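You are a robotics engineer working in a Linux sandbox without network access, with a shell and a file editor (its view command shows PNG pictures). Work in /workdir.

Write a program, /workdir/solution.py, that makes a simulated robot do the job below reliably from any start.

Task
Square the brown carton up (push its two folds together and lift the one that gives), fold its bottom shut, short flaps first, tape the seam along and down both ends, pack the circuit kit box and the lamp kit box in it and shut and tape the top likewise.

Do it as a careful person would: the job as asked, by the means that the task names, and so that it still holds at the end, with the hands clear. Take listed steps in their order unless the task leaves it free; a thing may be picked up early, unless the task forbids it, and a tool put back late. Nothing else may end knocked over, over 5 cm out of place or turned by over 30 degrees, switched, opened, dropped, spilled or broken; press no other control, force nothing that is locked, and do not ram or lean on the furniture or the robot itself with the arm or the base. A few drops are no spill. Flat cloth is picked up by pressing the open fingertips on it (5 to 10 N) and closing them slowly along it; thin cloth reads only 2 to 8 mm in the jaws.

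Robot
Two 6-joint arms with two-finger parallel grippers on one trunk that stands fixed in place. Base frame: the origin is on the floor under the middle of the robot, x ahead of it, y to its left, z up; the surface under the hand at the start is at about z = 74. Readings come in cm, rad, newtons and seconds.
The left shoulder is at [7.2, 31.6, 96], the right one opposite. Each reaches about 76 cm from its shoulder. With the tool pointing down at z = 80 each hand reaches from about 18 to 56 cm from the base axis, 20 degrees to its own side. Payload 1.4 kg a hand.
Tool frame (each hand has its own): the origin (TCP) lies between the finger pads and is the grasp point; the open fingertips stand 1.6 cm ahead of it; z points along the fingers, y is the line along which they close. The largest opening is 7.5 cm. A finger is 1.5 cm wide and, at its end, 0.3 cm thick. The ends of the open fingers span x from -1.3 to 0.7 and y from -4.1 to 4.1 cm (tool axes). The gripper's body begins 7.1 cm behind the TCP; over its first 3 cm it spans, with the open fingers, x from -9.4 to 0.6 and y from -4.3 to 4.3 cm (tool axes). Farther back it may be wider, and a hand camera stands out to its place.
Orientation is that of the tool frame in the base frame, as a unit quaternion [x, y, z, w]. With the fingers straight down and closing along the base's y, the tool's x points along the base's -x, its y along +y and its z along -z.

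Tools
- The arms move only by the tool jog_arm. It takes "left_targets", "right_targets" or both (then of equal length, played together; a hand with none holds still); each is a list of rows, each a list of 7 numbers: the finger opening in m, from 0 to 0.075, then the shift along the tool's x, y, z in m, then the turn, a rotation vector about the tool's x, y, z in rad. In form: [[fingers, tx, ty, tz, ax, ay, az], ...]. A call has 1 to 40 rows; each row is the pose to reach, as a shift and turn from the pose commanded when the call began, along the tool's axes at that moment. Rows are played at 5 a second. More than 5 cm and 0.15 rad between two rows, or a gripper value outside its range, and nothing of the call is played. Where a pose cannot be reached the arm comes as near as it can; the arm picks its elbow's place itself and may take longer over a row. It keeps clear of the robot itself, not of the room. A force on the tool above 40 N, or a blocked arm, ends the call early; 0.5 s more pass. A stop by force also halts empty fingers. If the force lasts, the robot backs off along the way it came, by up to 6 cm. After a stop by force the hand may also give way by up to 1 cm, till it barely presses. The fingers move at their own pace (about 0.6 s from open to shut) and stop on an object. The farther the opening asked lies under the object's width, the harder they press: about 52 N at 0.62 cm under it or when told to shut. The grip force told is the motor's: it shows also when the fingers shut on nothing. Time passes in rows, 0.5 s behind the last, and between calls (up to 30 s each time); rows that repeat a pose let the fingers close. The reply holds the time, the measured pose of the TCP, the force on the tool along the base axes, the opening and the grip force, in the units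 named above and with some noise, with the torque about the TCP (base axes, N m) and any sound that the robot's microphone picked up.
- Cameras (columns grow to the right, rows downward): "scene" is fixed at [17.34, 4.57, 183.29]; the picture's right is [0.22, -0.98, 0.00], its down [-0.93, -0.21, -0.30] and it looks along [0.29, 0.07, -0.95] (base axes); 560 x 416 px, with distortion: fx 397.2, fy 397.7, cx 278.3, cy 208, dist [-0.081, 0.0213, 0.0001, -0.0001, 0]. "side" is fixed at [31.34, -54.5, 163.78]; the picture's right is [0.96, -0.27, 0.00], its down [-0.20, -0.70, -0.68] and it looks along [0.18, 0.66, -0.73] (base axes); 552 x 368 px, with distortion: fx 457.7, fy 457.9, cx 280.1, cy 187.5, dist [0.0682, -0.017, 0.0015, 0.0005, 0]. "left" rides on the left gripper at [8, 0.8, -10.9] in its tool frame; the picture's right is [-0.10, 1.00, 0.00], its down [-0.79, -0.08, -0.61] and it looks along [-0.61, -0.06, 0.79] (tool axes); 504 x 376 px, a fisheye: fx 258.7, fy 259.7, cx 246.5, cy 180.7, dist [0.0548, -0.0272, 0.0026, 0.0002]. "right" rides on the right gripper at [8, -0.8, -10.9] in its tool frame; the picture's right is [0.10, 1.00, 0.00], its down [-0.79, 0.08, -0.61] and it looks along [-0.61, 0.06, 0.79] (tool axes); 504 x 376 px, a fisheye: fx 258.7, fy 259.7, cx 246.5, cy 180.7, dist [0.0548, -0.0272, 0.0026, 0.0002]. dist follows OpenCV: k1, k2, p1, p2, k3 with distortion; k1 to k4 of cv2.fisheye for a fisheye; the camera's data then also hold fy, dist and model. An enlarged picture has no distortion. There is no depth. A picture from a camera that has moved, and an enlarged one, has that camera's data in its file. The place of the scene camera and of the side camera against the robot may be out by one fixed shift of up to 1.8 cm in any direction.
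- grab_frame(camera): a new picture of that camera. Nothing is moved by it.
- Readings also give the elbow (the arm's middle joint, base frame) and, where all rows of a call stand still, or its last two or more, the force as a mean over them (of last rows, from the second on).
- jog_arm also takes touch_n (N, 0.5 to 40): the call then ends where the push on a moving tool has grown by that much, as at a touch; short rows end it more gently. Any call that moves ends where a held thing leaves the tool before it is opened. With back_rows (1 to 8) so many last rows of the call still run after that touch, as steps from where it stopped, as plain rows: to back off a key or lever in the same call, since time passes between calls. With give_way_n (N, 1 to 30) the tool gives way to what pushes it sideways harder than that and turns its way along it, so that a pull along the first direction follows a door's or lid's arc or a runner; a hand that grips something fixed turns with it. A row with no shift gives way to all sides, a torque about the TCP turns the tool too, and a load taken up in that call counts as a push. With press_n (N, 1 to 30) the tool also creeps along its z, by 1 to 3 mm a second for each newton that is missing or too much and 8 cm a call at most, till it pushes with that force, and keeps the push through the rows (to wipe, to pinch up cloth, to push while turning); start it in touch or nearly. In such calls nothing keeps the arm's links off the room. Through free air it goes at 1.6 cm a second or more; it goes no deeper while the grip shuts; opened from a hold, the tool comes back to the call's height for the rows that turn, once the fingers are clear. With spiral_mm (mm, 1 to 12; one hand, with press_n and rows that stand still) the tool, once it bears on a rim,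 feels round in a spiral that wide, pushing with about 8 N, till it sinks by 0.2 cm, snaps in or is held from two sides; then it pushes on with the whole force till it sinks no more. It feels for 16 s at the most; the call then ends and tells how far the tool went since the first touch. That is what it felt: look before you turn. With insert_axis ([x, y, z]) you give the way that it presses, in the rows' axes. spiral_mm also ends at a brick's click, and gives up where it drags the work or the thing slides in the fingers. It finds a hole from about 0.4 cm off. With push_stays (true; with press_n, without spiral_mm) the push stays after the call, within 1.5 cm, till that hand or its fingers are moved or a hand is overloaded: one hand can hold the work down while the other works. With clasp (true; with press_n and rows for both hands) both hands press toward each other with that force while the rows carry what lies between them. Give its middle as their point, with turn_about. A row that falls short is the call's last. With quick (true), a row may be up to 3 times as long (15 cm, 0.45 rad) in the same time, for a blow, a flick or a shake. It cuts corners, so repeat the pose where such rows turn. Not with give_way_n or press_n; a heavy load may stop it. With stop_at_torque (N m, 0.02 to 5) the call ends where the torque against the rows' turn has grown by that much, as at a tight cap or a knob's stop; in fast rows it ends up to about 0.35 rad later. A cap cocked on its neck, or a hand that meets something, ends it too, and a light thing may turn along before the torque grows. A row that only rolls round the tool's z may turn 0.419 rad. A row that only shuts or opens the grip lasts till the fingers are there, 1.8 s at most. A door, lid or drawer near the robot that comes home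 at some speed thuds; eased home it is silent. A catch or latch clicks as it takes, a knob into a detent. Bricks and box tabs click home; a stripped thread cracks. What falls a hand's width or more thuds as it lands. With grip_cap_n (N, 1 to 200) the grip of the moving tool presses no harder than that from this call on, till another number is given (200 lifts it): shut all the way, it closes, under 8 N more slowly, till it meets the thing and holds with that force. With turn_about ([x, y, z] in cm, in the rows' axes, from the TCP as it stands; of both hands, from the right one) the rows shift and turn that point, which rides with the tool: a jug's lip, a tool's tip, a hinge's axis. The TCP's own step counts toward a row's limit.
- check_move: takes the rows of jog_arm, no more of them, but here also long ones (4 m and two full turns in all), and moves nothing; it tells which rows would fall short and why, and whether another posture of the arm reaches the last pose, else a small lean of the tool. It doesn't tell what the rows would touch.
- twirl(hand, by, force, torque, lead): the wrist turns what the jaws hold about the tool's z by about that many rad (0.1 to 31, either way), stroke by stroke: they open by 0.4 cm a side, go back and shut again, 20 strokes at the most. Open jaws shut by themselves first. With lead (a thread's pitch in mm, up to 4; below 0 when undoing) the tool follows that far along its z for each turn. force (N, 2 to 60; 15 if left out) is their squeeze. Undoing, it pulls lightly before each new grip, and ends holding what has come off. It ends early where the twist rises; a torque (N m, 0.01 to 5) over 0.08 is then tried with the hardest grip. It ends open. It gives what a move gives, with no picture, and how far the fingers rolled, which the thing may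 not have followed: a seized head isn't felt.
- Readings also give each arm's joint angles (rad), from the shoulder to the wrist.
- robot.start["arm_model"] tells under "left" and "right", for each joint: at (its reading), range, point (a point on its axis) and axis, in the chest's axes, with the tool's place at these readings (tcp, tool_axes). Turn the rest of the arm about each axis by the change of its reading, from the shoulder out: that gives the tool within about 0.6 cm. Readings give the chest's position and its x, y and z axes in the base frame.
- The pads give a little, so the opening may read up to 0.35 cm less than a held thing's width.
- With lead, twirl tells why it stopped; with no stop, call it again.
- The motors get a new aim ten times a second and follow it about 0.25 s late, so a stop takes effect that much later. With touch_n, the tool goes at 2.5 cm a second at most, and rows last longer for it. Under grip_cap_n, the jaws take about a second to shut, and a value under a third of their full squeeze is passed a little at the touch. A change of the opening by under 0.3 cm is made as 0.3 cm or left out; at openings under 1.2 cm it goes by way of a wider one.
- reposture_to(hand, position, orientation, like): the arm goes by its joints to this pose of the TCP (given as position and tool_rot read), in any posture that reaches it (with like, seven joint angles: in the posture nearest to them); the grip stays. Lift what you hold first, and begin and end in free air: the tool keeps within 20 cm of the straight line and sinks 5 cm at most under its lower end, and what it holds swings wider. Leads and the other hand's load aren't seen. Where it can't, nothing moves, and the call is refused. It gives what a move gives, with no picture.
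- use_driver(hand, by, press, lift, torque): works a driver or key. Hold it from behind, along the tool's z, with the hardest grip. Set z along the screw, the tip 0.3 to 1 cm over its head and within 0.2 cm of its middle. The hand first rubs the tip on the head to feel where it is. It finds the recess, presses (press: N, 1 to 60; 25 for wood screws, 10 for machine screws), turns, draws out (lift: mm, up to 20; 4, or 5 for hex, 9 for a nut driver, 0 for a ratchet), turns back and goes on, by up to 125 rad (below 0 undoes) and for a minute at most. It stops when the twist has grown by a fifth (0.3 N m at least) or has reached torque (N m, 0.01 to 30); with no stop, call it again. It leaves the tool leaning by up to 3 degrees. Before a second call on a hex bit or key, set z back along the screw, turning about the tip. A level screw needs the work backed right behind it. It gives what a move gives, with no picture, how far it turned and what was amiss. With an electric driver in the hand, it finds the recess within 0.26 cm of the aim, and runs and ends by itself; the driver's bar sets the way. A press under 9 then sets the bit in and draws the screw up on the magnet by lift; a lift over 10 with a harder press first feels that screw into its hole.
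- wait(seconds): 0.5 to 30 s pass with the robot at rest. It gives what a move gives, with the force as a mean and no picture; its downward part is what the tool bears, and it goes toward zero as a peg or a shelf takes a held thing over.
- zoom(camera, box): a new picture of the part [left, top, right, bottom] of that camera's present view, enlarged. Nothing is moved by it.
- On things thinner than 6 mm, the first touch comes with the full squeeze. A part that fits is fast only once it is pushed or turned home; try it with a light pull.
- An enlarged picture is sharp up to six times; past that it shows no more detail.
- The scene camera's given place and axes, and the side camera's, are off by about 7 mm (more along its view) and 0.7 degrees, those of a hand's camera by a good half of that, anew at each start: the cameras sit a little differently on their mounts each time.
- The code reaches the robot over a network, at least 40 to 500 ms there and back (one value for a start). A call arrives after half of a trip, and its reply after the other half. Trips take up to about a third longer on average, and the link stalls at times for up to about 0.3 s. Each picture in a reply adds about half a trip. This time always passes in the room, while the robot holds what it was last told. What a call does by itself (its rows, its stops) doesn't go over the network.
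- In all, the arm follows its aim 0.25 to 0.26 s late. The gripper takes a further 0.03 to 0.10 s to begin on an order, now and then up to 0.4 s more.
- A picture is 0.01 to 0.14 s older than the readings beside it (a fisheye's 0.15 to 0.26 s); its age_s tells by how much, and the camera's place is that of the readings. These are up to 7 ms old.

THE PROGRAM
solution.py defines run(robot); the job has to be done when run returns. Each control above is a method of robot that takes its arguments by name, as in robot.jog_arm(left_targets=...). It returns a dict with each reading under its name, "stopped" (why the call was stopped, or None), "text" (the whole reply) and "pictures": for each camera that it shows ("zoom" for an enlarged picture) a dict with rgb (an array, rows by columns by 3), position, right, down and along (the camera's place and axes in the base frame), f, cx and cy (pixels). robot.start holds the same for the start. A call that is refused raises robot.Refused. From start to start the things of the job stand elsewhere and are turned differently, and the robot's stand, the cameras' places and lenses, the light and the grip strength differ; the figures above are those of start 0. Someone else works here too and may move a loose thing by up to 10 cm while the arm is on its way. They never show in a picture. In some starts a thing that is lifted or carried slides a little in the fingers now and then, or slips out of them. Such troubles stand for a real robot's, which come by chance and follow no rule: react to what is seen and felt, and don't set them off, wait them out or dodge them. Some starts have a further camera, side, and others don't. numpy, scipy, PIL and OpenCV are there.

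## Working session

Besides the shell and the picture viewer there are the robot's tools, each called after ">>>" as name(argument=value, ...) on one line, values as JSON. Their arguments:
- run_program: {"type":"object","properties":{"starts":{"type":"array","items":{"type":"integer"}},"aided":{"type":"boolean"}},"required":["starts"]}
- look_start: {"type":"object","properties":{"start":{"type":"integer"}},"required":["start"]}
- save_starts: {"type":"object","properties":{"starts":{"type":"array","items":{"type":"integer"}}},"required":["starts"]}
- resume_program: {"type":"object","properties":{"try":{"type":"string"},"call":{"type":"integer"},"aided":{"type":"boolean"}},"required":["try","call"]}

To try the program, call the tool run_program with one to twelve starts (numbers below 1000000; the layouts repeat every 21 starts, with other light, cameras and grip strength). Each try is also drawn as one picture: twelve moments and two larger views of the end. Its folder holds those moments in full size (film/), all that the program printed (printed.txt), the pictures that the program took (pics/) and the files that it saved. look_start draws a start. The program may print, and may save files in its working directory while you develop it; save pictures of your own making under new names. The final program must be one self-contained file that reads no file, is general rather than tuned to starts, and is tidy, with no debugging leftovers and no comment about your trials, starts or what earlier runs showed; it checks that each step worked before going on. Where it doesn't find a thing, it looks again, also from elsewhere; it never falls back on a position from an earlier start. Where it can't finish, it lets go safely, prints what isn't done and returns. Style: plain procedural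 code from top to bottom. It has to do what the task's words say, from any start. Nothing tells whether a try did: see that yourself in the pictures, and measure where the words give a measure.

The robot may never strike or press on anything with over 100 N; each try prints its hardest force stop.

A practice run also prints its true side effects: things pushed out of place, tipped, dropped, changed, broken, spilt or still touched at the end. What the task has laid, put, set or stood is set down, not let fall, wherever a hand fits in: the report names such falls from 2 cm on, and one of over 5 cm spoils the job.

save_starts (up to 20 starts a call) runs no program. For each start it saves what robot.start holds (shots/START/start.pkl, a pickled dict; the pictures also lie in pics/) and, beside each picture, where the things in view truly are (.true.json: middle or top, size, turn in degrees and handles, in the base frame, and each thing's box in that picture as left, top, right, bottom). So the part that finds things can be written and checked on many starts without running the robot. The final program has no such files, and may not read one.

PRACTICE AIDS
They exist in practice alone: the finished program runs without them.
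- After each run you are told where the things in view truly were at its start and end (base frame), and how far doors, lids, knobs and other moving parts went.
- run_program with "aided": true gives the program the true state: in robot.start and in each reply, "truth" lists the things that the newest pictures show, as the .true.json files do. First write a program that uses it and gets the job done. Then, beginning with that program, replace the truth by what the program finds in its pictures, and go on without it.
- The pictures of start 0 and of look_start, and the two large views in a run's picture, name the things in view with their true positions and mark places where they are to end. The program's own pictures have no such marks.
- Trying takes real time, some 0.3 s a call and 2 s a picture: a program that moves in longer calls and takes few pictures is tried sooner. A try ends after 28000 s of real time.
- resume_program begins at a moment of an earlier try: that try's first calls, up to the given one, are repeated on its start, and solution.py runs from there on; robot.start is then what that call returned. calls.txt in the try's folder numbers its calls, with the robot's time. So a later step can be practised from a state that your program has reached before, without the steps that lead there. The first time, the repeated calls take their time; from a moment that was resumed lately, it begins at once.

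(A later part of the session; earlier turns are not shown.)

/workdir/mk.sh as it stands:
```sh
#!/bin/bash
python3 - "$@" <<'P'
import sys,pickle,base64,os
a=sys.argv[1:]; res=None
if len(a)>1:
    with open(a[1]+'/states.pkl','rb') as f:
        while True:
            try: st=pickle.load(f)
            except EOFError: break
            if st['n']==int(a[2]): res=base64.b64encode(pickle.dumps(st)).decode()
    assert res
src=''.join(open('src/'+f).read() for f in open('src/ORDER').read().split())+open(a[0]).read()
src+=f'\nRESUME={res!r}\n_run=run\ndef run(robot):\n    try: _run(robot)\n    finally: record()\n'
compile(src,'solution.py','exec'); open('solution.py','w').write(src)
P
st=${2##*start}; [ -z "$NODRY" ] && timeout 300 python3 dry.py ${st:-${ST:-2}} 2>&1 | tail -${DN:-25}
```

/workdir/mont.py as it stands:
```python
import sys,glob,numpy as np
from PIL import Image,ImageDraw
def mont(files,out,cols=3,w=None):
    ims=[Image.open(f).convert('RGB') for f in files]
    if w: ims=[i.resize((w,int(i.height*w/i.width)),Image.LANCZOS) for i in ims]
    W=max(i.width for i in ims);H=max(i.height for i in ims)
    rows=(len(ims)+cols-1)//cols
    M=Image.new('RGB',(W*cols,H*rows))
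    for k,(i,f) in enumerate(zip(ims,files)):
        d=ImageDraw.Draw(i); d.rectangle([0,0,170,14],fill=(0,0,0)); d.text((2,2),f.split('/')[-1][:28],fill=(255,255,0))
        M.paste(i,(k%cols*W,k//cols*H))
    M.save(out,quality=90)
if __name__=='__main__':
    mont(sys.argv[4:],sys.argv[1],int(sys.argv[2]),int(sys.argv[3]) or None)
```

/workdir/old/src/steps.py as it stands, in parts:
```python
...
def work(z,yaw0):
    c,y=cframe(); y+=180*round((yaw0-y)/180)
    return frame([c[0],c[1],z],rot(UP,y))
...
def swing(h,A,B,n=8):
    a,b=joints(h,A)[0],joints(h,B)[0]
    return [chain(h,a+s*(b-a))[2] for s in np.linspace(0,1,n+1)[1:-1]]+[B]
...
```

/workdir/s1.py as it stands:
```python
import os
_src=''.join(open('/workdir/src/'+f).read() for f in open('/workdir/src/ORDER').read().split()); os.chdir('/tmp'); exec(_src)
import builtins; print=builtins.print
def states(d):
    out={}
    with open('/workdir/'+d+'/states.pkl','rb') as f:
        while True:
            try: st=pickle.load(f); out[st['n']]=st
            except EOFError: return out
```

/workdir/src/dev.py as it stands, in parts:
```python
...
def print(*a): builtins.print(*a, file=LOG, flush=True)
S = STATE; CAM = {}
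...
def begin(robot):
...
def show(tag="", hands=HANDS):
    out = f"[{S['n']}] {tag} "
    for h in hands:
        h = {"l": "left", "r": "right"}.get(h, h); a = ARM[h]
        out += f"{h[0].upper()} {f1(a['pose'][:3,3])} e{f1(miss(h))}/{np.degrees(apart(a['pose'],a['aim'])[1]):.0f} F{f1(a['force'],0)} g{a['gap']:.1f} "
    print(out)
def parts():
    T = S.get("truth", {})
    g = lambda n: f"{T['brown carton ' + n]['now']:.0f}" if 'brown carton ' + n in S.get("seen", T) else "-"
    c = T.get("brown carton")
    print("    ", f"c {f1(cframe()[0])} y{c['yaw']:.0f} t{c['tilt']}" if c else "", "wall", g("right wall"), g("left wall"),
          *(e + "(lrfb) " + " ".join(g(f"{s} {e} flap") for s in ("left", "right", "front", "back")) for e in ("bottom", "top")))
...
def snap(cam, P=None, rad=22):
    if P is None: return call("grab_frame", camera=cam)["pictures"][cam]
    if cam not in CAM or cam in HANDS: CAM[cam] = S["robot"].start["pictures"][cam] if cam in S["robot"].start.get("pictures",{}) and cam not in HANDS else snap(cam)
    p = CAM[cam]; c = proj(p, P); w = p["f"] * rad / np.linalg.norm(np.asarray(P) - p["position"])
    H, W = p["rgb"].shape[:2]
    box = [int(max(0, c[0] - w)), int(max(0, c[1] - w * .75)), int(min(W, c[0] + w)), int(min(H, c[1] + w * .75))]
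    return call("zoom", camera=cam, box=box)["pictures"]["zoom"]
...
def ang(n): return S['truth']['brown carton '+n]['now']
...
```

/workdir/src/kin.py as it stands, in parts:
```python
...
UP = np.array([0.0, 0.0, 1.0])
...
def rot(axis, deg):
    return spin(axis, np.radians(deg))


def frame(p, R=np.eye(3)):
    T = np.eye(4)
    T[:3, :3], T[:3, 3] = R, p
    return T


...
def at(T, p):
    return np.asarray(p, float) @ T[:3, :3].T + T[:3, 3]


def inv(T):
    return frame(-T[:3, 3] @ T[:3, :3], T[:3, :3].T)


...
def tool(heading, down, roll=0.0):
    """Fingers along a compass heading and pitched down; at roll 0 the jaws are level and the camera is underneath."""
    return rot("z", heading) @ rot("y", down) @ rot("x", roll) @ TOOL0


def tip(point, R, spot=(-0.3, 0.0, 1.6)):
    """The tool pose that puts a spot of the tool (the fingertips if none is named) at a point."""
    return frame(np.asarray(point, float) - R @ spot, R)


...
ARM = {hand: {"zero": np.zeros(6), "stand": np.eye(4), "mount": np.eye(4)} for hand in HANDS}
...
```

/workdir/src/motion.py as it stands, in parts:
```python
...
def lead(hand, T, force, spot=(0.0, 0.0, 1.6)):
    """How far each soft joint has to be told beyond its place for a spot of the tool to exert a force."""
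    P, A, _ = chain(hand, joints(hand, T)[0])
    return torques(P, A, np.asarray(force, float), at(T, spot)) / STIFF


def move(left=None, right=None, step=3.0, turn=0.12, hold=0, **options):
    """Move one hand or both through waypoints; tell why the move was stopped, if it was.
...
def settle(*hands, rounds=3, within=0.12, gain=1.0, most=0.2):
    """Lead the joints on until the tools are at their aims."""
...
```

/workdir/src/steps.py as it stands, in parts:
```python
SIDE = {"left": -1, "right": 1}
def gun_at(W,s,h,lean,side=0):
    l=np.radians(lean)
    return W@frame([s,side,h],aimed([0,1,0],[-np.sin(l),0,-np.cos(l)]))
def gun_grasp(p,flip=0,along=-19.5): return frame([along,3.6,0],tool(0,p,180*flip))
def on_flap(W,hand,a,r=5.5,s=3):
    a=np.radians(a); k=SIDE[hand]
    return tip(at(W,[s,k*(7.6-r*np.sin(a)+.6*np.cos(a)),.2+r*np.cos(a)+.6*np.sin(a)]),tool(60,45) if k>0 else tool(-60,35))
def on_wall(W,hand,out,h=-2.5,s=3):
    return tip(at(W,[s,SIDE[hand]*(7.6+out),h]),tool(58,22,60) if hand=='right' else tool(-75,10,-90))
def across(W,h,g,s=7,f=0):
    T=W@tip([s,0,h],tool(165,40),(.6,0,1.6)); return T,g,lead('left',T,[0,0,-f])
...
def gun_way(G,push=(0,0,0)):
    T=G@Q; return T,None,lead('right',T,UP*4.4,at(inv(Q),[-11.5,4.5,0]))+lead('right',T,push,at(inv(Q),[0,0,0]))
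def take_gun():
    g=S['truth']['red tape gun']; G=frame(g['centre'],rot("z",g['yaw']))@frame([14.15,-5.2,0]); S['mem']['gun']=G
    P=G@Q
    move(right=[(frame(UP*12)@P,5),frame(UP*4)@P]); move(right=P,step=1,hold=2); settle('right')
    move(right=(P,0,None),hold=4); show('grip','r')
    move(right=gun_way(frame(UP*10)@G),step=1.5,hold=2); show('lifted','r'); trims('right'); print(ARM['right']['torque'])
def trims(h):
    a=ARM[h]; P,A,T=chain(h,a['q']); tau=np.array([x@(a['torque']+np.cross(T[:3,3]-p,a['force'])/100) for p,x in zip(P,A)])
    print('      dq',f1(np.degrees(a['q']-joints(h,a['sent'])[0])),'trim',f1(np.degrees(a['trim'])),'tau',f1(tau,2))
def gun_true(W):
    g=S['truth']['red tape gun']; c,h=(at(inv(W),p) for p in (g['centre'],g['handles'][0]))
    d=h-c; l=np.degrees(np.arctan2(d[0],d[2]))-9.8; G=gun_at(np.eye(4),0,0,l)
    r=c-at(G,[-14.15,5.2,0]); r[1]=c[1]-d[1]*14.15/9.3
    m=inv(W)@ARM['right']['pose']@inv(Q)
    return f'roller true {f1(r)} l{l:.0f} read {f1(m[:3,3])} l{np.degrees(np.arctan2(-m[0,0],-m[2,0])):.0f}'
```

>>> resume_program(try="runs/038_start2", call=125, aided=true)

```text
start 2: the program ran to its end; ended at 279 s after 21 calls; force stops 0; side effects: tape gun is still touched; picture: runs/039_start2/film.png
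truly, at the start (base frame, cm): brown carton middle [48.0, 4.7, 74.2], turned -104.0 degrees; circuit kit box middle [49.1, 32.3, 77.2], turned 18.0 degrees; brown carton inside top [43.6, 5.8, 81.8], turned -104.0 degrees; lamp kit box middle [45.8, 46.6, 77.2], turned -130.0 degrees; red tape gun middle [54.0, -29.7, 76.9], turned 16.0 degrees; brown carton right bottom flap middle [35.2, -11.1, 74.4], turned to -0.0 degrees (shut 90.0, open 0.0); brown carton right wall middle [43.4, -13.2, 74.4], turned to 2.0 degrees (shut 90.0, open 0.0); brown carton back bottom flap middle [35.7, -7.6, 75.1], turned to 0.0 degrees (shut 90.0, open 0.0); brown carton back wall middle [44.3, -9.8, 75.1], turned to 178.0 degrees (shut 90.0, open 0.0); brown carton back top flap middle [52.9, -12.0, 75.1], turned to 0.0 degrees (shut 90.0, open 0.0); scrap tray middle [56.5, -63.0, 75.5], turned -90.0 degrees
truly, at the end (base frame, cm): brown carton middle [33.0, -8.4, 89.5], turned -148.0 degrees; circuit kit box middle [49.1, 32.3, 77.2], turned 18.0 degrees; lamp kit box middle [45.8, 46.6, 77.2], turned -130.0 degrees; red tape gun middle [46.8, -12.3, 102.9], turned 19.0 degrees; brown carton right wall middle [23.2, -14.5, 81.8], turned to 87.4 degrees (shut 90.0, open 0.0); brown carton front top flap middle [28.3, -0.9, 89.5], turned to 1.1 degrees (shut 90.0, open 0.0); brown carton right bottom flap middle [28.9, -16.5, 81.7], turned to 88.6 degrees (shut 90.0, open 0.0); brown carton right top flap middle [18.6, -7.3, 81.9], turned to -1.2 degrees (shut 90.0, open 0.0); brown carton front bottom flap middle [37.7, -16.0, 89.6], turned to -1.1 degrees (shut 90.0, open 0.0); brown carton back bottom flap middle [36.5, -15.4, 76.8], turned to 43.9 degrees (shut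 90.0, open 0.0); brown carton left bottom flap middle [41.7, -9.0, 82.0], turned to 83.8 degrees (shut 90.0, open 0.0); brown carton back wall middle [32.4, -8.8, 74.2], turned to 92.6 degrees (shut 90.0, open 0.0); brown carton back top flap middle [27.7, -1.2, 74.3], turned to 1.2 degrees (shut 90.0, open 0.0); brown carton left wall middle [42.2, -2.7, 81.8], turned to 87.4 degrees (shut 90.0, open 0.0); brown carton left top flap middle [37.6, 4.5, 81.8], turned to 1.3 degrees (shut 90.0, open 0.0)
truly, parts that move: brown carton right bottom flap turns from 90 (shut) to 0 (open) degrees: -0 at the start, -0 to 89.7 on the way, 88.6 at the end; brown carton right wall turns from 90 (shut) to 0 (open) degrees: 2 at the start, 2 to 88.7 on the way, 87.4 at the end; brown carton back bottom flap turns from 90 (shut) to 0 (open) degrees: 0 at the start, 0 to 89.1 on the way, 43.9 at the end; brown carton back wall turns from 90 (shut) to 0 (open) degrees: 178 at the start, 91.3 to 178 on the way, 92.6 at the end; brown carton back top flap turns from 90 (shut) to 0 (open) degrees: 0 at the start, 0 to 9.4 on the way, 1.2 at the end; brown carton front bottom flap turns from 90 (shut) to 0 (open) degrees: -0.1 at the start, -2.2 to 0.3 on the way, -1.1 at the end; brown carton left bottom flap turns from 90 (shut) to 0 (open) degrees: 85.8 at the start, 80.3 to 89.6 on the way, 83.8 at the end; brown carton right top flap turns from 90 (shut) to 0 (open) degrees: 0 at the start, -2.5 to 0 on the way, -1.2 at the end
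```

```bash
cd /workdir && cat > last.sh <<'E'
#!/bin/bash
d=$(ls -d runs/* | tail -1); echo $d; cat $d/log.txt $d/printed.txt 2>/dev/null; tail -1 $d/calls.txt
python3 mont.py v/a.jpg ${1:-3} ${2:-480} $(ls $d/pics/*.png | tail -${3:-6})
E
./last.sh 2 600 4
```

```text
runs/039_start2
[126] block L 37.0,0.6,98.3 e0.1,0.3,0.4/2 F-4,4,-2 g0.0 R 39.1,-19.1,89.3 e-0.2,-0.0,-0.5/1 F4,-1,-2 g0.0 
     c 42.2,-9.0,86.6 y-173 t90 wall 88 88 bottom(lrfb) 85 88 -1 46 top(lrfb) 0 0 1 -0
[127] B down L 40.5,-7.2,96.7 e2.5,-0.1,3.4/8 F-3,14,18 g0.0 R 41.0,-21.5,87.4 e1.7,-2.4,-2.4/11 F3,-13,-5 g0.0 
     c 45.5,-12.9,88.2 y177 t120 wall 87 87 bottom(lrfb) 84 89 0 46 top(lrfb) 3 -2 1 9
      dq 1.3,-1.9,-0.3,-5.2,1.5,1.2 trim 0.0,0.0,0.0,0.0,0.0,0.0 tau 3.67,-8.59,-4.30,-1.38,0.89,0.40
[128] over L 34.2,-10.6,99.8 e-0.1,0.4,0.5/1 F1,-2,2 g7.5 R 41.2,-29.0,98.0 e0.4,-0.0,-0.2/1 F-3,5,-0 g0.0 
     c 32.7,-8.6,81.8 y-148 t180 wall 87 87 bottom(lrfb) 84 89 -1 44 top(lrfb) 1 -1 1 1
!! [130] left margin -13.0 clear 3.3 [-76.  55.  33. 101.  49. -93.]
[131] landed L 27.3,-12.1,97.8 e1.3,0.5,4.0/4 F-1,10,-3 g7.5 
     c 32.7,-8.6,81.8 y-148 t180 wall 87 87 bottom(lrfb) 84 89 -1 44 top(lrfb) 1 -1 1 1
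      dq 1.9,-7.2,1.4,-3.7,5.1,9.1 trim 0.0,0.7,0.6,-0.3,-5.9,0.0 tau 1.71,1.10,2.50,2.24,-0.12,0.46
!! [131] left margin -2.6 clear 3.3 [-76.  52.  47.  91.  49. -93.]
!! [132] left margin -2.6 clear 3.3 [-76.  52.  47.  91.  49. -93.]
!! [133] left margin -2.6 clear 3.3 [-76.  52.  47.  91.  49. -93.]
[134] held L 26.0,-12.0,93.7 e-0.0,0.5,-0.0/1 F-1,-5,2 g4.8 
     c 32.7,-8.6,81.8 y-148 t180 wall 87 87 bottom(lrfb) 84 89 -1 44 top(lrfb) 1 -1 1 1
      dq 2.7,-13.8,15.1,-11.8,6.7,11.0 trim -2.7,11.5,-10.5,9.2,-6.2,-10.8 tau -1.36,-0.80,-1.28,-0.89,-0.06,-0.11
[141] grip R 49.5,-33.3,77.1 e0.1,-0.1,0.2/0 F1,0,-0 g2.2 
[142] lifted R 48.9,-33.4,86.3 e-0.4,-0.3,-0.6/2 F4,-2,-6 g2.2 
      dq -0.1,0.9,0.4,1.7,-1.8,-0.3 trim 0.0,-0.2,-0.3,-1.0,0.9,0.1 tau -0.60,2.45,0.85,-0.12,-0.55,-0.14
[-0.19  0.31 -0.03]
!! [142] right margin -18.7 clear 12.4 [  3.  35.  50. 107.  63.  30.]
!! [142] hands 3.8
[143] ready L 25.9,-12.0,93.7 e-0.0,0.5,-0.0/1 F0,-1,0 g4.8 R 43.1,-15.2,106.1 e2.3,-11.6,-3.4/30 F-8,0,-7 g2.2 
      dq -14.6,-2.9,5.2,-0.0,-10.0,-37.0 trim 0.0,-0.2,-0.2,-0.1,2.9,-0.3 tau 1.36,1.92,2.66,1.16,-1.32,-0.19
roller true -17.6,12.1,-2.4 l50 read -17.8,15.3,-1.0 l50
     c 32.7,-8.6,81.8 y-148 t180 wall 87 87 bottom(lrfb) 84 89 -1 44 top(lrfb) 1 -1 1 1
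146 279.3 s grab_frame
```

View /workdir/v/a.jpg

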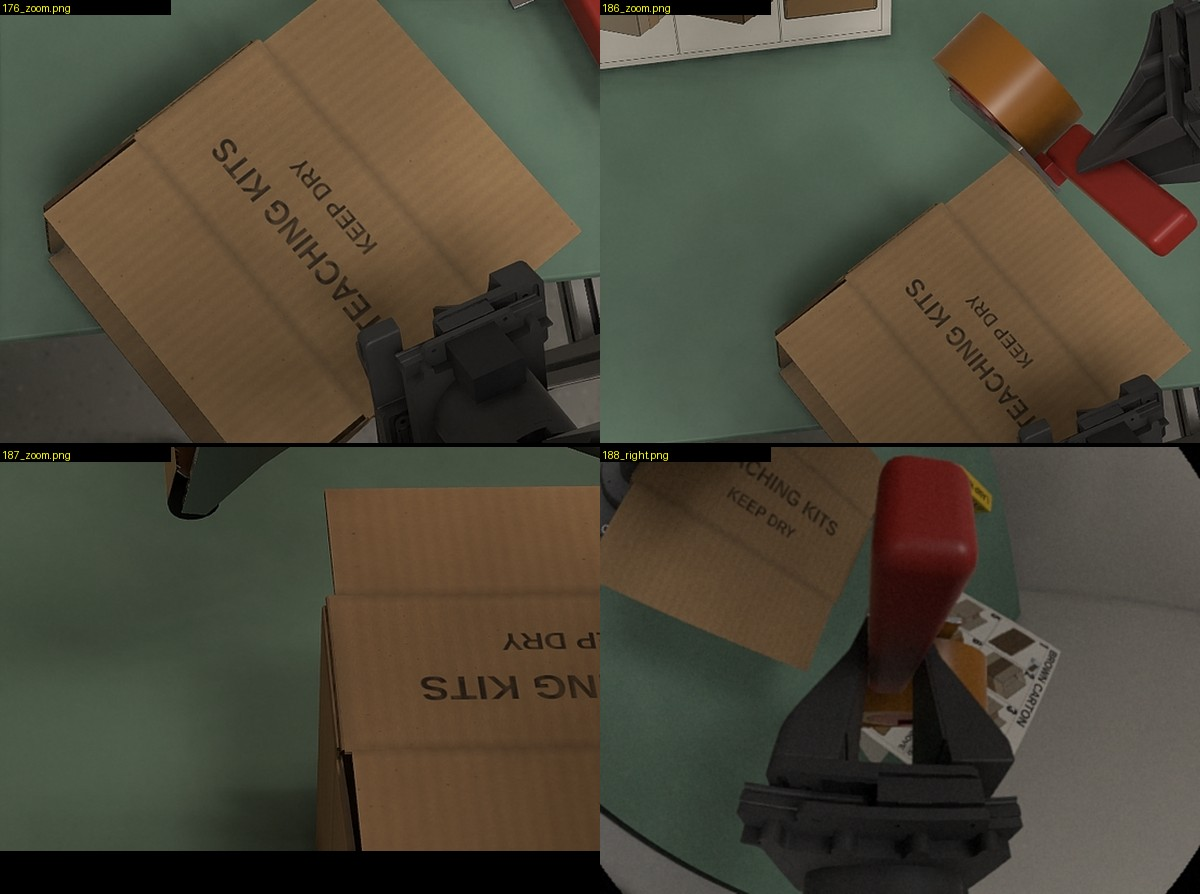

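```bash
cd /workdir
python3 - <<'P'
s=open('/workdir/src/steps.py').read()
s=s.replace("def on_flap(W,hand,a,r=5.5,s=3)","def on_flap(W,hand,a,r=5.1,s=1.5)")
open('/workdir/src/steps.py','w').write(s)
P
cat > e28.py <<'P'
def run(robot):
    begin(robot); W=work(91.8,189); S['mem']['W']=W
    up=lambda T,h: frame(UP*h)@T
    move(right=[(up(on_flap(W,'right',0),5),0),on_flap(W,'right',5)],left=[up(on_flap(W,'left',-30),4),on_flap(W,'left',-20)],hold=1); settle('left','right',rounds=1); show('start'); parts()
    for way in (((25,-2),(38,10),(50,28)),((62,48),(75,68),(90,90))):
        move(right=[(on_flap(W,'right',a),None,None) for a,b in way],left=[(on_flap(W,'left',b),None,None) for a,b in way],step=.8,hold=1); show('push'); parts(); trims('left'); trims('right')
    settle('left','right',rounds=1); show('push'); parts()
    if min(ang('front bottom flap'),ang('back bottom flap'))<75: return
    move(left=[on_flap(W,'left',a) for a in (70,50,30)]+[across(W,9,7.5),across(W,6,7.5)],right=[on_flap(W,'right',a) for a in (70,50,30)]+[on_wall(W,'right',5,8),on_wall(W,'right',10,8)],hold=1); show('over'); parts()
    W=work(91.8,189); S['mem']['W']=W; settle('left')
    move(left=[across(W,3.8,7.5),across(W,2.2,5.6,f=8),across(W,.5,4.8,f=14)],step=.8,hold=2); show('landed','l'); parts(); trims('left')
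    settle('left'); show('held','l'); parts(); trims('left'); snap('scene',W[:3,3],18)
    if min(ang('front bottom flap'),ang('back bottom flap'))<75: return
    take_gun()
    W=work(92.3,189); S['mem']['W']=W
    move(right=[gun_way(T@inv(Q)) for T in swing('right',ARM['right']['aim'],gun_at(W,-15,4,40,8)@Q)]+[gun_way(gun_at(W,-15,0,34)),gun_way(gun_at(W,-14.5,-2,25))],hold=2); show('ready'); trims('right')
    snap('scene',at(W,[-10,0,6]),22); print(gun_true(W)); parts(); snap('side',at(W,[-12,0,0]),12); snap('right')
P
./mk.sh e28.py runs/038_start2 114
```

```text
dry ok, calls to 117
```

>>> resume_program(try="runs/038_start2", call=114, aided=true)

```text
start 2: the program ran to its end; ended at 233 s after 5 calls; force stops 0; side effects: carton right bottom is still touched; carton front bottom is still touched; picture: runs/040_start2/film.png
truly, at the start (base frame, cm): brown carton middle [48.0, 4.7, 74.2], turned -104.0 degrees; circuit kit box middle [49.1, 32.3, 77.2], turned 18.0 degrees; brown carton inside top [43.6, 5.8, 81.8], turned -104.0 degrees; lamp kit box middle [45.8, 46.6, 77.2], turned -130.0 degrees; red tape gun middle [54.0, -29.7, 76.9], turned 16.0 degrees; brown carton right bottom flap middle [35.2, -11.1, 74.4], turned to -0.0 degrees (shut 90.0, open 0.0); brown carton right wall middle [43.4, -13.2, 74.4], turned to 2.0 degrees (shut 90.0, open 0.0); brown carton back bottom flap middle [35.7, -7.6, 75.1], turned to 0.0 degrees (shut 90.0, open 0.0); brown carton back wall middle [44.3, -9.8, 75.1], turned to 178.0 degrees (shut 90.0, open 0.0); brown carton back top flap middle [52.9, -12.0, 75.1], turned to 0.0 degrees (shut 90.0, open 0.0); scrap tray middle [56.5, -63.0, 75.5], turned -90.0 degrees
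truly, at the end (base frame, cm): brown carton middle [42.6, -7.5, 86.6], turned -153.0 degrees; circuit kit box middle [49.1, 32.3, 77.2], turned 18.0 degrees; brown carton inside top [46.1, -14.3, 91.1], turned -153.0 degrees; lamp kit box middle [45.8, 46.6, 77.2], turned -130.0 degrees; brown carton front bottom flap middle [42.6, -7.4, 95.5], turned to -0.7 degrees (shut 90.0, open 0.0); brown carton right bottom flap middle [39.3, -17.9, 91.4], turned to 88.4 degrees (shut 90.0, open 0.0); brown carton right wall middle [35.8, -19.5, 86.6], turned to 87.4 degrees (shut 90.0, open 0.0); brown carton back bottom flap middle [47.9, -19.5, 94.8], turned to 35.7 degrees (shut 90.0, open 0.0); brown carton left bottom flap middle [52.3, -11.0, 91.9], turned to 82.0 degrees (shut 90.0, open 0.0); brown carton back wall middle [48.9, -21.5, 86.6], turned to 92.6 degrees (shut 90.0, open 0.0); brown carton right top flap middle [35.8, -19.5, 78.2], turned to 0.0 degrees (shut 90.0, open 0.0); brown carton front top flap middle [42.5, -7.4, 77.8], turned to -1.4 degrees (shut 90.0, open 0.0); brown carton left wall middle [55.8, -9.4, 86.6], turned to 87.4 degrees (shut 90.0, open 0.0); brown carton back top flap middle [48.9, -21.4, 77.8], turned to 1.7 degrees (shut 90.0, open 0.0); brown carton left top flap middle [55.8, -9.4, 78.2], turned to 0.0 degrees (shut 90.0, open 0.0); red tape gun middle [54.0, -30.1, 76.9], turned 17.0 degrees
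truly, parts that move: brown carton right bottom flap turns from 90 (shut) to 0 (open) degrees: -0 at the start, -0 to 89.4 on the way, 88.4 at the end; brown carton right wall turns from 90 (shut) to 0 (open) degrees: 2 at the start, 2 to 88.7 on the way, 87.4 at the end; brown carton back bottom flap turns from 90 (shut) to 0 (open) degrees: 0 at the start, 0 to 79.2 on the way, 35.7 at the end; brown carton back wall turns from 90 (shut) to 0 (open) degrees: 178 at the start, 91.3 to 178 on the way, 92.6 at the end; brown carton back top flap turns from 90 (shut) to 0 (open) degrees: 0 at the start, 0 to 2.9 on the way, 1.7 at the end; brown carton front bottom flap turns from 90 (shut) to 0 (open) degrees: -0.1 at the start, -2.2 to 4.6 on the way, -0.7 at the end; brown carton left bottom flap turns from 90 (shut) to 0 (open) degrees: 85.8 at the start, 80.3 to 88.5 on the way, 82 at the end; brown carton right top flap turns from 90 (shut) to 0 (open) degrees: 0 at the start, 0 to 0 on the way, 0 at the end
```

```bash
cd /workdir && ./last.sh 2 600 4
```

```text
runs/040_start2
[116] start L 38.2,0.8,97.1 e-0.1,-0.1,-0.2/0 F-3,4,-1 g0.0 R 40.8,-19.1,97.9 e0.0,-0.0,-0.1/0 F5,1,2 g0.0 
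     c 41.9,-10.0,86.6 y-172 t90 wall 88 88 bottom(lrfb) 80 87 -1 27 top(lrfb) 0 0 1 0
[117] push L 38.9,-1.8,96.2 e0.0,1.5,-1.3/5 F-6,13,-1 g0.0 R 41.6,-16.2,97.3 e1.3,-0.7,0.6/4 F2,-8,10 g0.0 
     c 43.0,-9.9,86.6 y-169 t90 wall 88 88 bottom(lrfb) 81 88 5 31 top(lrfb) 0 0 1 0
      dq 1.3,-0.7,0.6,3.9,1.1,1.0 trim -1.2,0.8,-0.4,-0.7,2.3,-0.5 tau 2.36,0.66,3.87,2.57,0.73,0.13
      dq -0.4,0.2,-0.4,-1.6,-3.0,-1.7 trim -0.4,-0.4,-0.0,-0.2,1.4,-0.4 tau -2.79,-3.42,-3.55,-1.16,-0.71,-0.30
[118] push L 39.0,-5.4,92.3 e-0.3,1.0,-1.0/4 F-0,3,3 g0.0 R 42.7,-14.8,94.5 e2.6,-0.9,1.0/8 F0,-4,5 g0.0 
     c 45.7,-12.5,86.6 y-160 t90 wall 87 87 bottom(lrfb) 88 89 -1 79 top(lrfb) 0 0 -2 3
      dq 0.9,-0.7,0.1,4.3,0.7,0.3 trim -1.2,0.8,-0.4,-0.7,2.3,-0.5 tau 1.06,-1.13,-0.28,0.18,0.41,0.13
      dq -0.1,0.3,-0.3,-4.4,-5.4,-2.3 trim -0.4,-0.4,-0.0,-0.2,1.4,-0.4 tau -1.80,-2.03,-1.82,-0.68,-0.82,-0.30
!! [118] hands 3.3
[119] push L 39.4,-7.5,94.2 e0.2,-1.1,0.9/3 F-1,-0,1 g0.0 R 38.1,-13.1,93.0 e-1.9,0.7,-0.5/6 F2,0,2 g0.0 
     c 45.8,-14.5,86.6 y-153 t90 wall 87 87 bottom(lrfb) 82 88 -1 36 top(lrfb) 0 0 -1 2
119 232.8 s jog_armls: cannot access 'runs/040_start2/pics/*.png': No such file or directory
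Traceback (most recent call last):
  File "/workdir/mont.py", line 14, in <module>
    mont(sys.argv[4:],sys.argv[1],int(sys.argv[2]),int(sys.argv[3]) or None)
    ~~~~^^^^^^^^^^^^^^^^^^^^^^^^^^^^^^^^^^^^^^^^^^^^^^^^^^^^^^^^^^^^^^^^^^^^
  File "/workdir/mont.py", line 6, in mont
    W=max(i.width for i in ims);H=max(i.height for i in ims)
ValueError: max() iterable argument is empty
```

View /workdir/v/a.jpg

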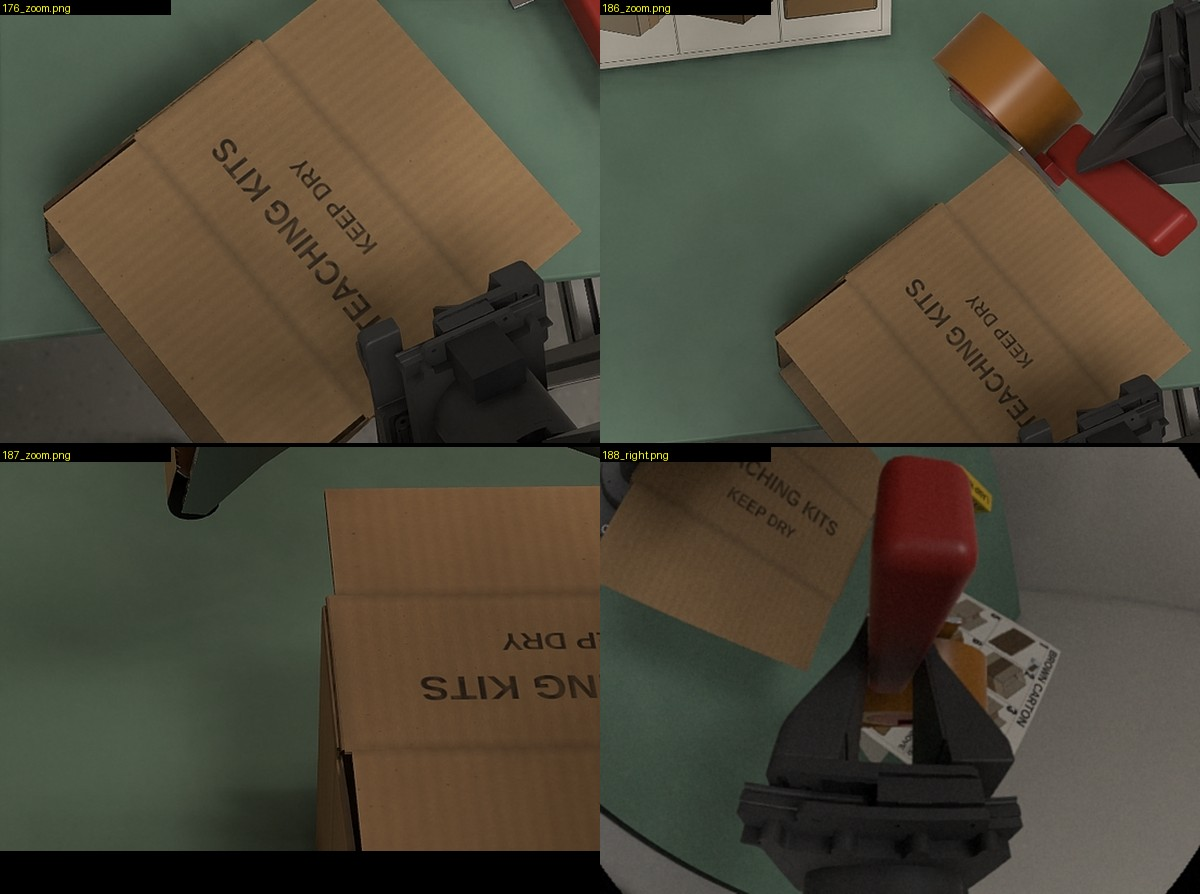

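```bash
cd /workdir
cat > e28.py <<'P'
def run(robot):
    begin(robot); W=work(91.8,189); S['mem']['W']=W
    up=lambda T,h: frame(UP*h)@T
    def push(hand,a,r,s=3):
        T=on_flap(W,hand,a,r,s); n=W[:3,:3]@[0,-SIDE[hand]*np.cos(np.radians(a)),-np.sin(np.radians(a))]
        return T,0,lead(hand,T,n*max(0,.9*(.44*a+4.2))/r)
    move(right=push('right',92,4.7),left=[on_wall(W,'left',3),on_flap(W,'left',-25,6,3),on_flap(W,'left',-12,6,3)],hold=1); show('start'); parts()
    for way in ((0,15,30),(45,60),(75,90)):
        move(left=[push('left',a,6-a/150) for a in way],step=.8,hold=1); show('push'); parts(); trims('left'); trims('right')
    if min(ang('front bottom flap'),ang('back bottom flap'))<75 and 'seen' in S and S['last']['text']: return
    move(left=[on_flap(W,'left',a) for a in (70,50,30)]+[across(W,9,7.5),across(W,6,7.5)],right=[on_flap(W,'right',a) for a in (70,50,30)]+[on_wall(W,'right',5,8),on_wall(W,'right',10,8)],hold=1); show('over'); parts()
    W=work(91.8,189); S['mem']['W']=W; settle('left')
    move(left=[across(W,3.8,7.5),across(W,2.2,5.6,f=8),across(W,.5,4.8,f=14)],step=.8,hold=2); show('landed','l'); parts(); trims('left')
    settle('left'); show('held','l'); parts(); trims('left'); snap('scene',W[:3,3],18)
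    if min(ang('front bottom flap'),ang('back bottom flap'))<75 and S['last']['text']: return
    take_gun()
    W=work(92.3,189); S['mem']['W']=W
    move(right=[gun_way(T@inv(Q)) for T in swing('right',ARM['right']['aim'],gun_at(W,-15,4,40,8)@Q)]+[gun_way(gun_at(W,-15,0,34)),gun_way(gun_at(W,-14.5,-2,25))],hold=2); show('ready'); trims('right')
    snap('scene',at(W,[-10,0,6]),22); print(gun_true(W)); parts(); snap('side',at(W,[-12,0,0]),12); snap('right')
P
./mk.sh e28.py runs/038_start2 125
```

```text
dry ok, calls to 141
```

>>> resume_program(try="runs/038_start2", call=125, aided=true)

```text
start 2: the program ran to its end; ended at 248 s after 4 calls; force stops 0; side effects: carton is still touched; carton back bottom is still touched; carton front bottom is still touched; picture: runs/041_start2/film.png
truly, at the start (base frame, cm): brown carton middle [48.0, 4.7, 74.2], turned -104.0 degrees; circuit kit box middle [49.1, 32.3, 77.2], turned 18.0 degrees; brown carton inside top [43.6, 5.8, 81.8], turned -104.0 degrees; lamp kit box middle [45.8, 46.6, 77.2], turned -130.0 degrees; red tape gun middle [54.0, -29.7, 76.9], turned 16.0 degrees; brown carton right bottom flap middle [35.2, -11.1, 74.4], turned to -0.0 degrees (shut 90.0, open 0.0); brown carton right wall middle [43.4, -13.2, 74.4], turned to 2.0 degrees (shut 90.0, open 0.0); brown carton back bottom flap middle [35.7, -7.6, 75.1], turned to 0.0 degrees (shut 90.0, open 0.0); brown carton back wall middle [44.3, -9.8, 75.1], turned to 178.0 degrees (shut 90.0, open 0.0); brown carton back top flap middle [52.9, -12.0, 75.1], turned to 0.0 degrees (shut 90.0, open 0.0); scrap tray middle [56.5, -63.0, 75.5], turned -90.0 degrees
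truly, at the end (base frame, cm): brown carton middle [42.1, -5.6, 86.6], turned -170.0 degrees; circuit kit box middle [49.1, 32.3, 77.2], turned 18.0 degrees; brown carton inside top [43.4, -13.3, 90.9], turned -170.0 degrees; lamp kit box middle [45.8, 46.6, 77.2], turned -130.0 degrees; brown carton right bottom flap middle [35.9, -14.7, 91.1], turned to 90.0 degrees (shut 90.0, open 0.0); brown carton back bottom flap middle [43.4, -17.2, 91.4], turned to 90.3 degrees (shut 90.0, open 0.0); brown carton front bottom flap middle [42.2, -5.9, 95.5], turned to 1.5 degrees (shut 90.0, open 0.0); brown carton right wall middle [32.1, -15.1, 86.4], turned to 87.4 degrees (shut 90.0, open 0.0); brown carton back wall middle [44.1, -20.8, 86.2], turned to 92.6 degrees (shut 90.0, open 0.0); brown carton left bottom flap middle [50.3, -12.0, 91.1], turned to 90.0 degrees (shut 90.0, open 0.0); brown carton front top flap middle [42.0, -5.1, 77.8], turned to -4.0 degrees (shut 90.0, open 0.0); brown carton right top flap middle [32.0, -14.9, 77.9], turned to -0.5 degrees (shut 90.0, open 0.0); brown carton back top flap middle [43.8, -19.4, 77.6], turned to 18.7 degrees (shut 90.0, open 0.0); brown carton left wall middle [54.1, -11.4, 86.4], turned to 87.4 degrees (shut 90.0, open 0.0); brown carton left top flap middle [54.0, -11.2, 77.9], turned to 0.6 degrees (shut 90.0, open 0.0); red tape gun middle [54.0, -30.1, 76.9], turned 17.0 degrees
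truly, parts that move: brown carton right bottom flap turns from 90 (shut) to 0 (open) degrees: -0 at the start, -0 to 90 on the way, 90 at the end; brown carton right wall turns from 90 (shut) to 0 (open) degrees: 2 at the start, 2 to 87.7 on the way, 87.4 at the end; brown carton back bottom flap turns from 90 (shut) to 0 (open) degrees: 0 at the start, 0 to 90.3 on the way, 90.3 at the end; brown carton back wall turns from 90 (shut) to 0 (open) degrees: 178 at the start, 92.3 to 178 on the way, 92.6 at the end; brown carton back top flap turns from 90 (shut) to 0 (open) degrees: 0 at the start, 0 to 18.7 on the way, 18.7 at the end; brown carton front bottom flap turns from 90 (shut) to 0 (open) degrees: -1.4 at the start, -1.4 to 6.9 on the way, 1.5 at the end; brown carton left bottom flap turns from 90 (shut) to 0 (open) degrees: 89.3 at the start, 89.3 to 90 on the way, 90 at the end; brown carton front top flap turns from 90 (shut) to 0 (open) degrees: 0.9 at the start, -4 to 0.9 on the way, -4 at the end
```

```bash
cd /workdir && ./last.sh 2 600 4
```

```text
runs/041_start2
[126] start L 36.9,0.5,98.9 e0.1,0.3,0.4/2 F-4,4,-2 g0.0 R 39.5,-14.2,93.1 e0.6,0.2,-0.2/1 F0,1,8 g0.0 
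     c 42.0,-10.0,86.6 y-171 t90 wall 88 88 bottom(lrfb) 90 90 -1 90 top(lrfb) 0 0 0 1
[127] push L 37.2,-3.5,98.1 e-0.3,0.5,0.1/1 F-4,6,-2 g0.0 R 39.6,-14.3,93.2 e0.7,0.1,-0.2/2 F-2,0,8 g0.0 
     c 42.2,-11.3,86.7 y-171 t91 wall 88 88 bottom(lrfb) 90 90 4 90 top(lrfb) 0 0 0 9
      dq 0.8,-1.0,0.4,1.2,-0.8,0.4 trim -0.1,0.1,0.0,-0.1,-0.7,-0.1 tau 0.78,0.66,2.41,1.52,0.22,0.09
      dq 0.3,0.2,-0.1,-4.1,1.0,0.4 trim -0.0,0.3,0.6,1.4,-2.0,-0.0 tau 0.38,-2.54,-1.99,-0.39,0.56,0.11
[128] push L 37.1,-4.2,94.6 e-0.8,1.9,-1.4/5 F-4,10,1 g0.0 R 39.6,-14.8,93.0 e0.7,-0.4,-0.4/2 F-4,-4,10 g0.0 
     c 42.3,-12.2,86.5 y-171 t91 wall 88 88 bottom(lrfb) 90 90 7 90 top(lrfb) 0 0 0 16
      dq 1.0,-0.9,0.7,4.3,0.6,0.6 trim -0.1,0.2,0.2,0.6,-0.5,-0.1 tau 1.75,-0.06,2.47,1.87,0.48,0.10
      dq 0.2,0.2,-0.1,-3.4,-0.4,0.1 trim -0.0,0.3,0.6,1.4,-2.0,-0.0 tau -0.74,-3.11,-1.97,-0.10,0.15,0.00
[129] push L 37.5,-5.0,92.1 e-0.5,1.9,-1.1/5 F-4,10,11 g0.0 R 40.1,-15.5,92.9 e1.3,-1.0,-0.4/5 F-0,-5,8 g0.0 
     c 43.0,-13.2,86.4 y-170 t91 wall 87 87 bottom(lrfb) 90 90 2 90 top(lrfb) 1 -0 -4 19
      dq 0.9,-1.3,0.3,2.6,0.3,0.5 trim -0.0,0.4,0.6,1.9,0.5,0.0 tau 2.05,-4.28,-0.99,0.35,0.45,0.14
      dq 0.0,0.2,-0.3,-3.6,-2.6,-0.8 trim -0.0,0.3,0.6,1.4,-2.0,-0.0 tau -1.59,-2.65,-2.34,-0.57,-0.41,-0.10
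129 248.0 s jog_arm
```

```bash
cd /workdir
cat >> src/steps.py <<'P'
def push(W,hand,a,r,s=3):
    T=on_flap(W,hand,a,r,s); n=W[:3,:3]@[0,-SIDE[hand]*np.cos(np.radians(a)),-np.sin(np.radians(a))]
    return T,0,lead(hand,T,n*(a>0)*(25+a/6)/r)
def astride(W,a,r=5.3,s=3,f=None,side=0,g=5.9):
    t=np.radians(a); spot=(.6,g/2+.2,1.6)
    T=W@tip([s,7.6-r*np.sin(t)+.3*np.cos(t),.2+r*np.cos(t)+.3*np.sin(t)],rot("x",-18)@tool(180,55),spot)
    n=np.array([0,-np.cos(t),-np.sin(t)])*(max(0,a-25)/1.5/r if f is None else f)+[0,-side,0]
    return T,g,lead('right',T,W[:3,:3]@n,spot)
P
cat > e28.py <<'P'
def run(robot):
    begin(robot); W=work(91.8,189); S['mem']['W']=W
    up=lambda T,h: (frame(UP*h)@T[0],)+T[1:]
    move(left=[on_wall(W,'left',6,0),on_wall(W,'left',2.5,-1.5)],right=[up(astride(W,0),5),astride(W,0)]); move(left=on_wall(W,'left',0,-1.5),right=astride(W,15),step=1,hold=1); show('start'); parts()
    move(right=[astride(W,a) for a in (30,45,60,75)]+[astride(W,90,f=12)],step=.8,hold=1); show('A down'); parts(); trims('right')
    move(left=[on_wall(W,'left',3,-1.5),on_flap(W,'left',-25,6,3),on_flap(W,'left',-12,6,3)],hold=1); show('start'); parts()
    for way,side in (((0,15,30),4),((45,60),2),((75,90),0)):
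        move(left=[push(W,'left',a,6-a/150) for a in way],right=astride(W,90,f=12,side=side),step=.8,hold=1); show('push'); parts(); trims('left'); trims('right')
    if min(ang('front bottom flap'),ang('back bottom flap'))<75 and 'seen' in S and S['last']['text']: return
    move(left=[on_flap(W,'left',a) for a in (70,50,30)]+[across(W,9,7.5),across(W,6,7.5)],right=[astride(W,a,f=0) for a in (70,50,30)]+[on_wall(W,'right',5,8),on_wall(W,'right',10,8)],hold=1); show('over'); parts()
    W=work(91.8,189); S['mem']['W']=W; settle('left')
    move(left=[across(W,3.8,7.5),across(W,2.2,5.6,f=8),across(W,.5,4.8,f=14)],step=.8,hold=2); show('landed','l'); parts(); trims('left')
    settle('left',rounds=1); show('held','l'); parts(); trims('left'); snap('scene',W[:3,3],18)
    if min(ang('front bottom flap'),ang('back bottom flap'))<75 and S['last']['text']: return
    take_gun()
    W=work(92.3,189); S['mem']['W']=W
    move(right=[gun_way(T@inv(Q)) for T in swing('right',ARM['right']['aim'],gun_at(W,-15,4,40,8)@Q)]+[gun_way(gun_at(W,-15,0,34)),gun_way(gun_at(W,-14.5,-2,25))],hold=2); show('ready'); trims('right')
    snap('scene',at(W,[-10,0,6]),22); print(gun_true(W)); parts(); snap('side',at(W,[-12,0,0]),12); snap('right')
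P
./mk.sh e28.py runs/038_start2 114; python3 - <<'P'
exec(open('/workdir/s1.py').read())
W=frame([42,-10,91.8],rot("z",189)); T,g,_=astride(W,90)
print([at(inv(W)@T,[.6,k*g/2,1.6]) for k in (1,-1)])
P
```

```text
dry ok, calls to 133
[array([3.  , 2.49, 0.44]), array([ 3.  ,  8.1 , -1.39])]
```

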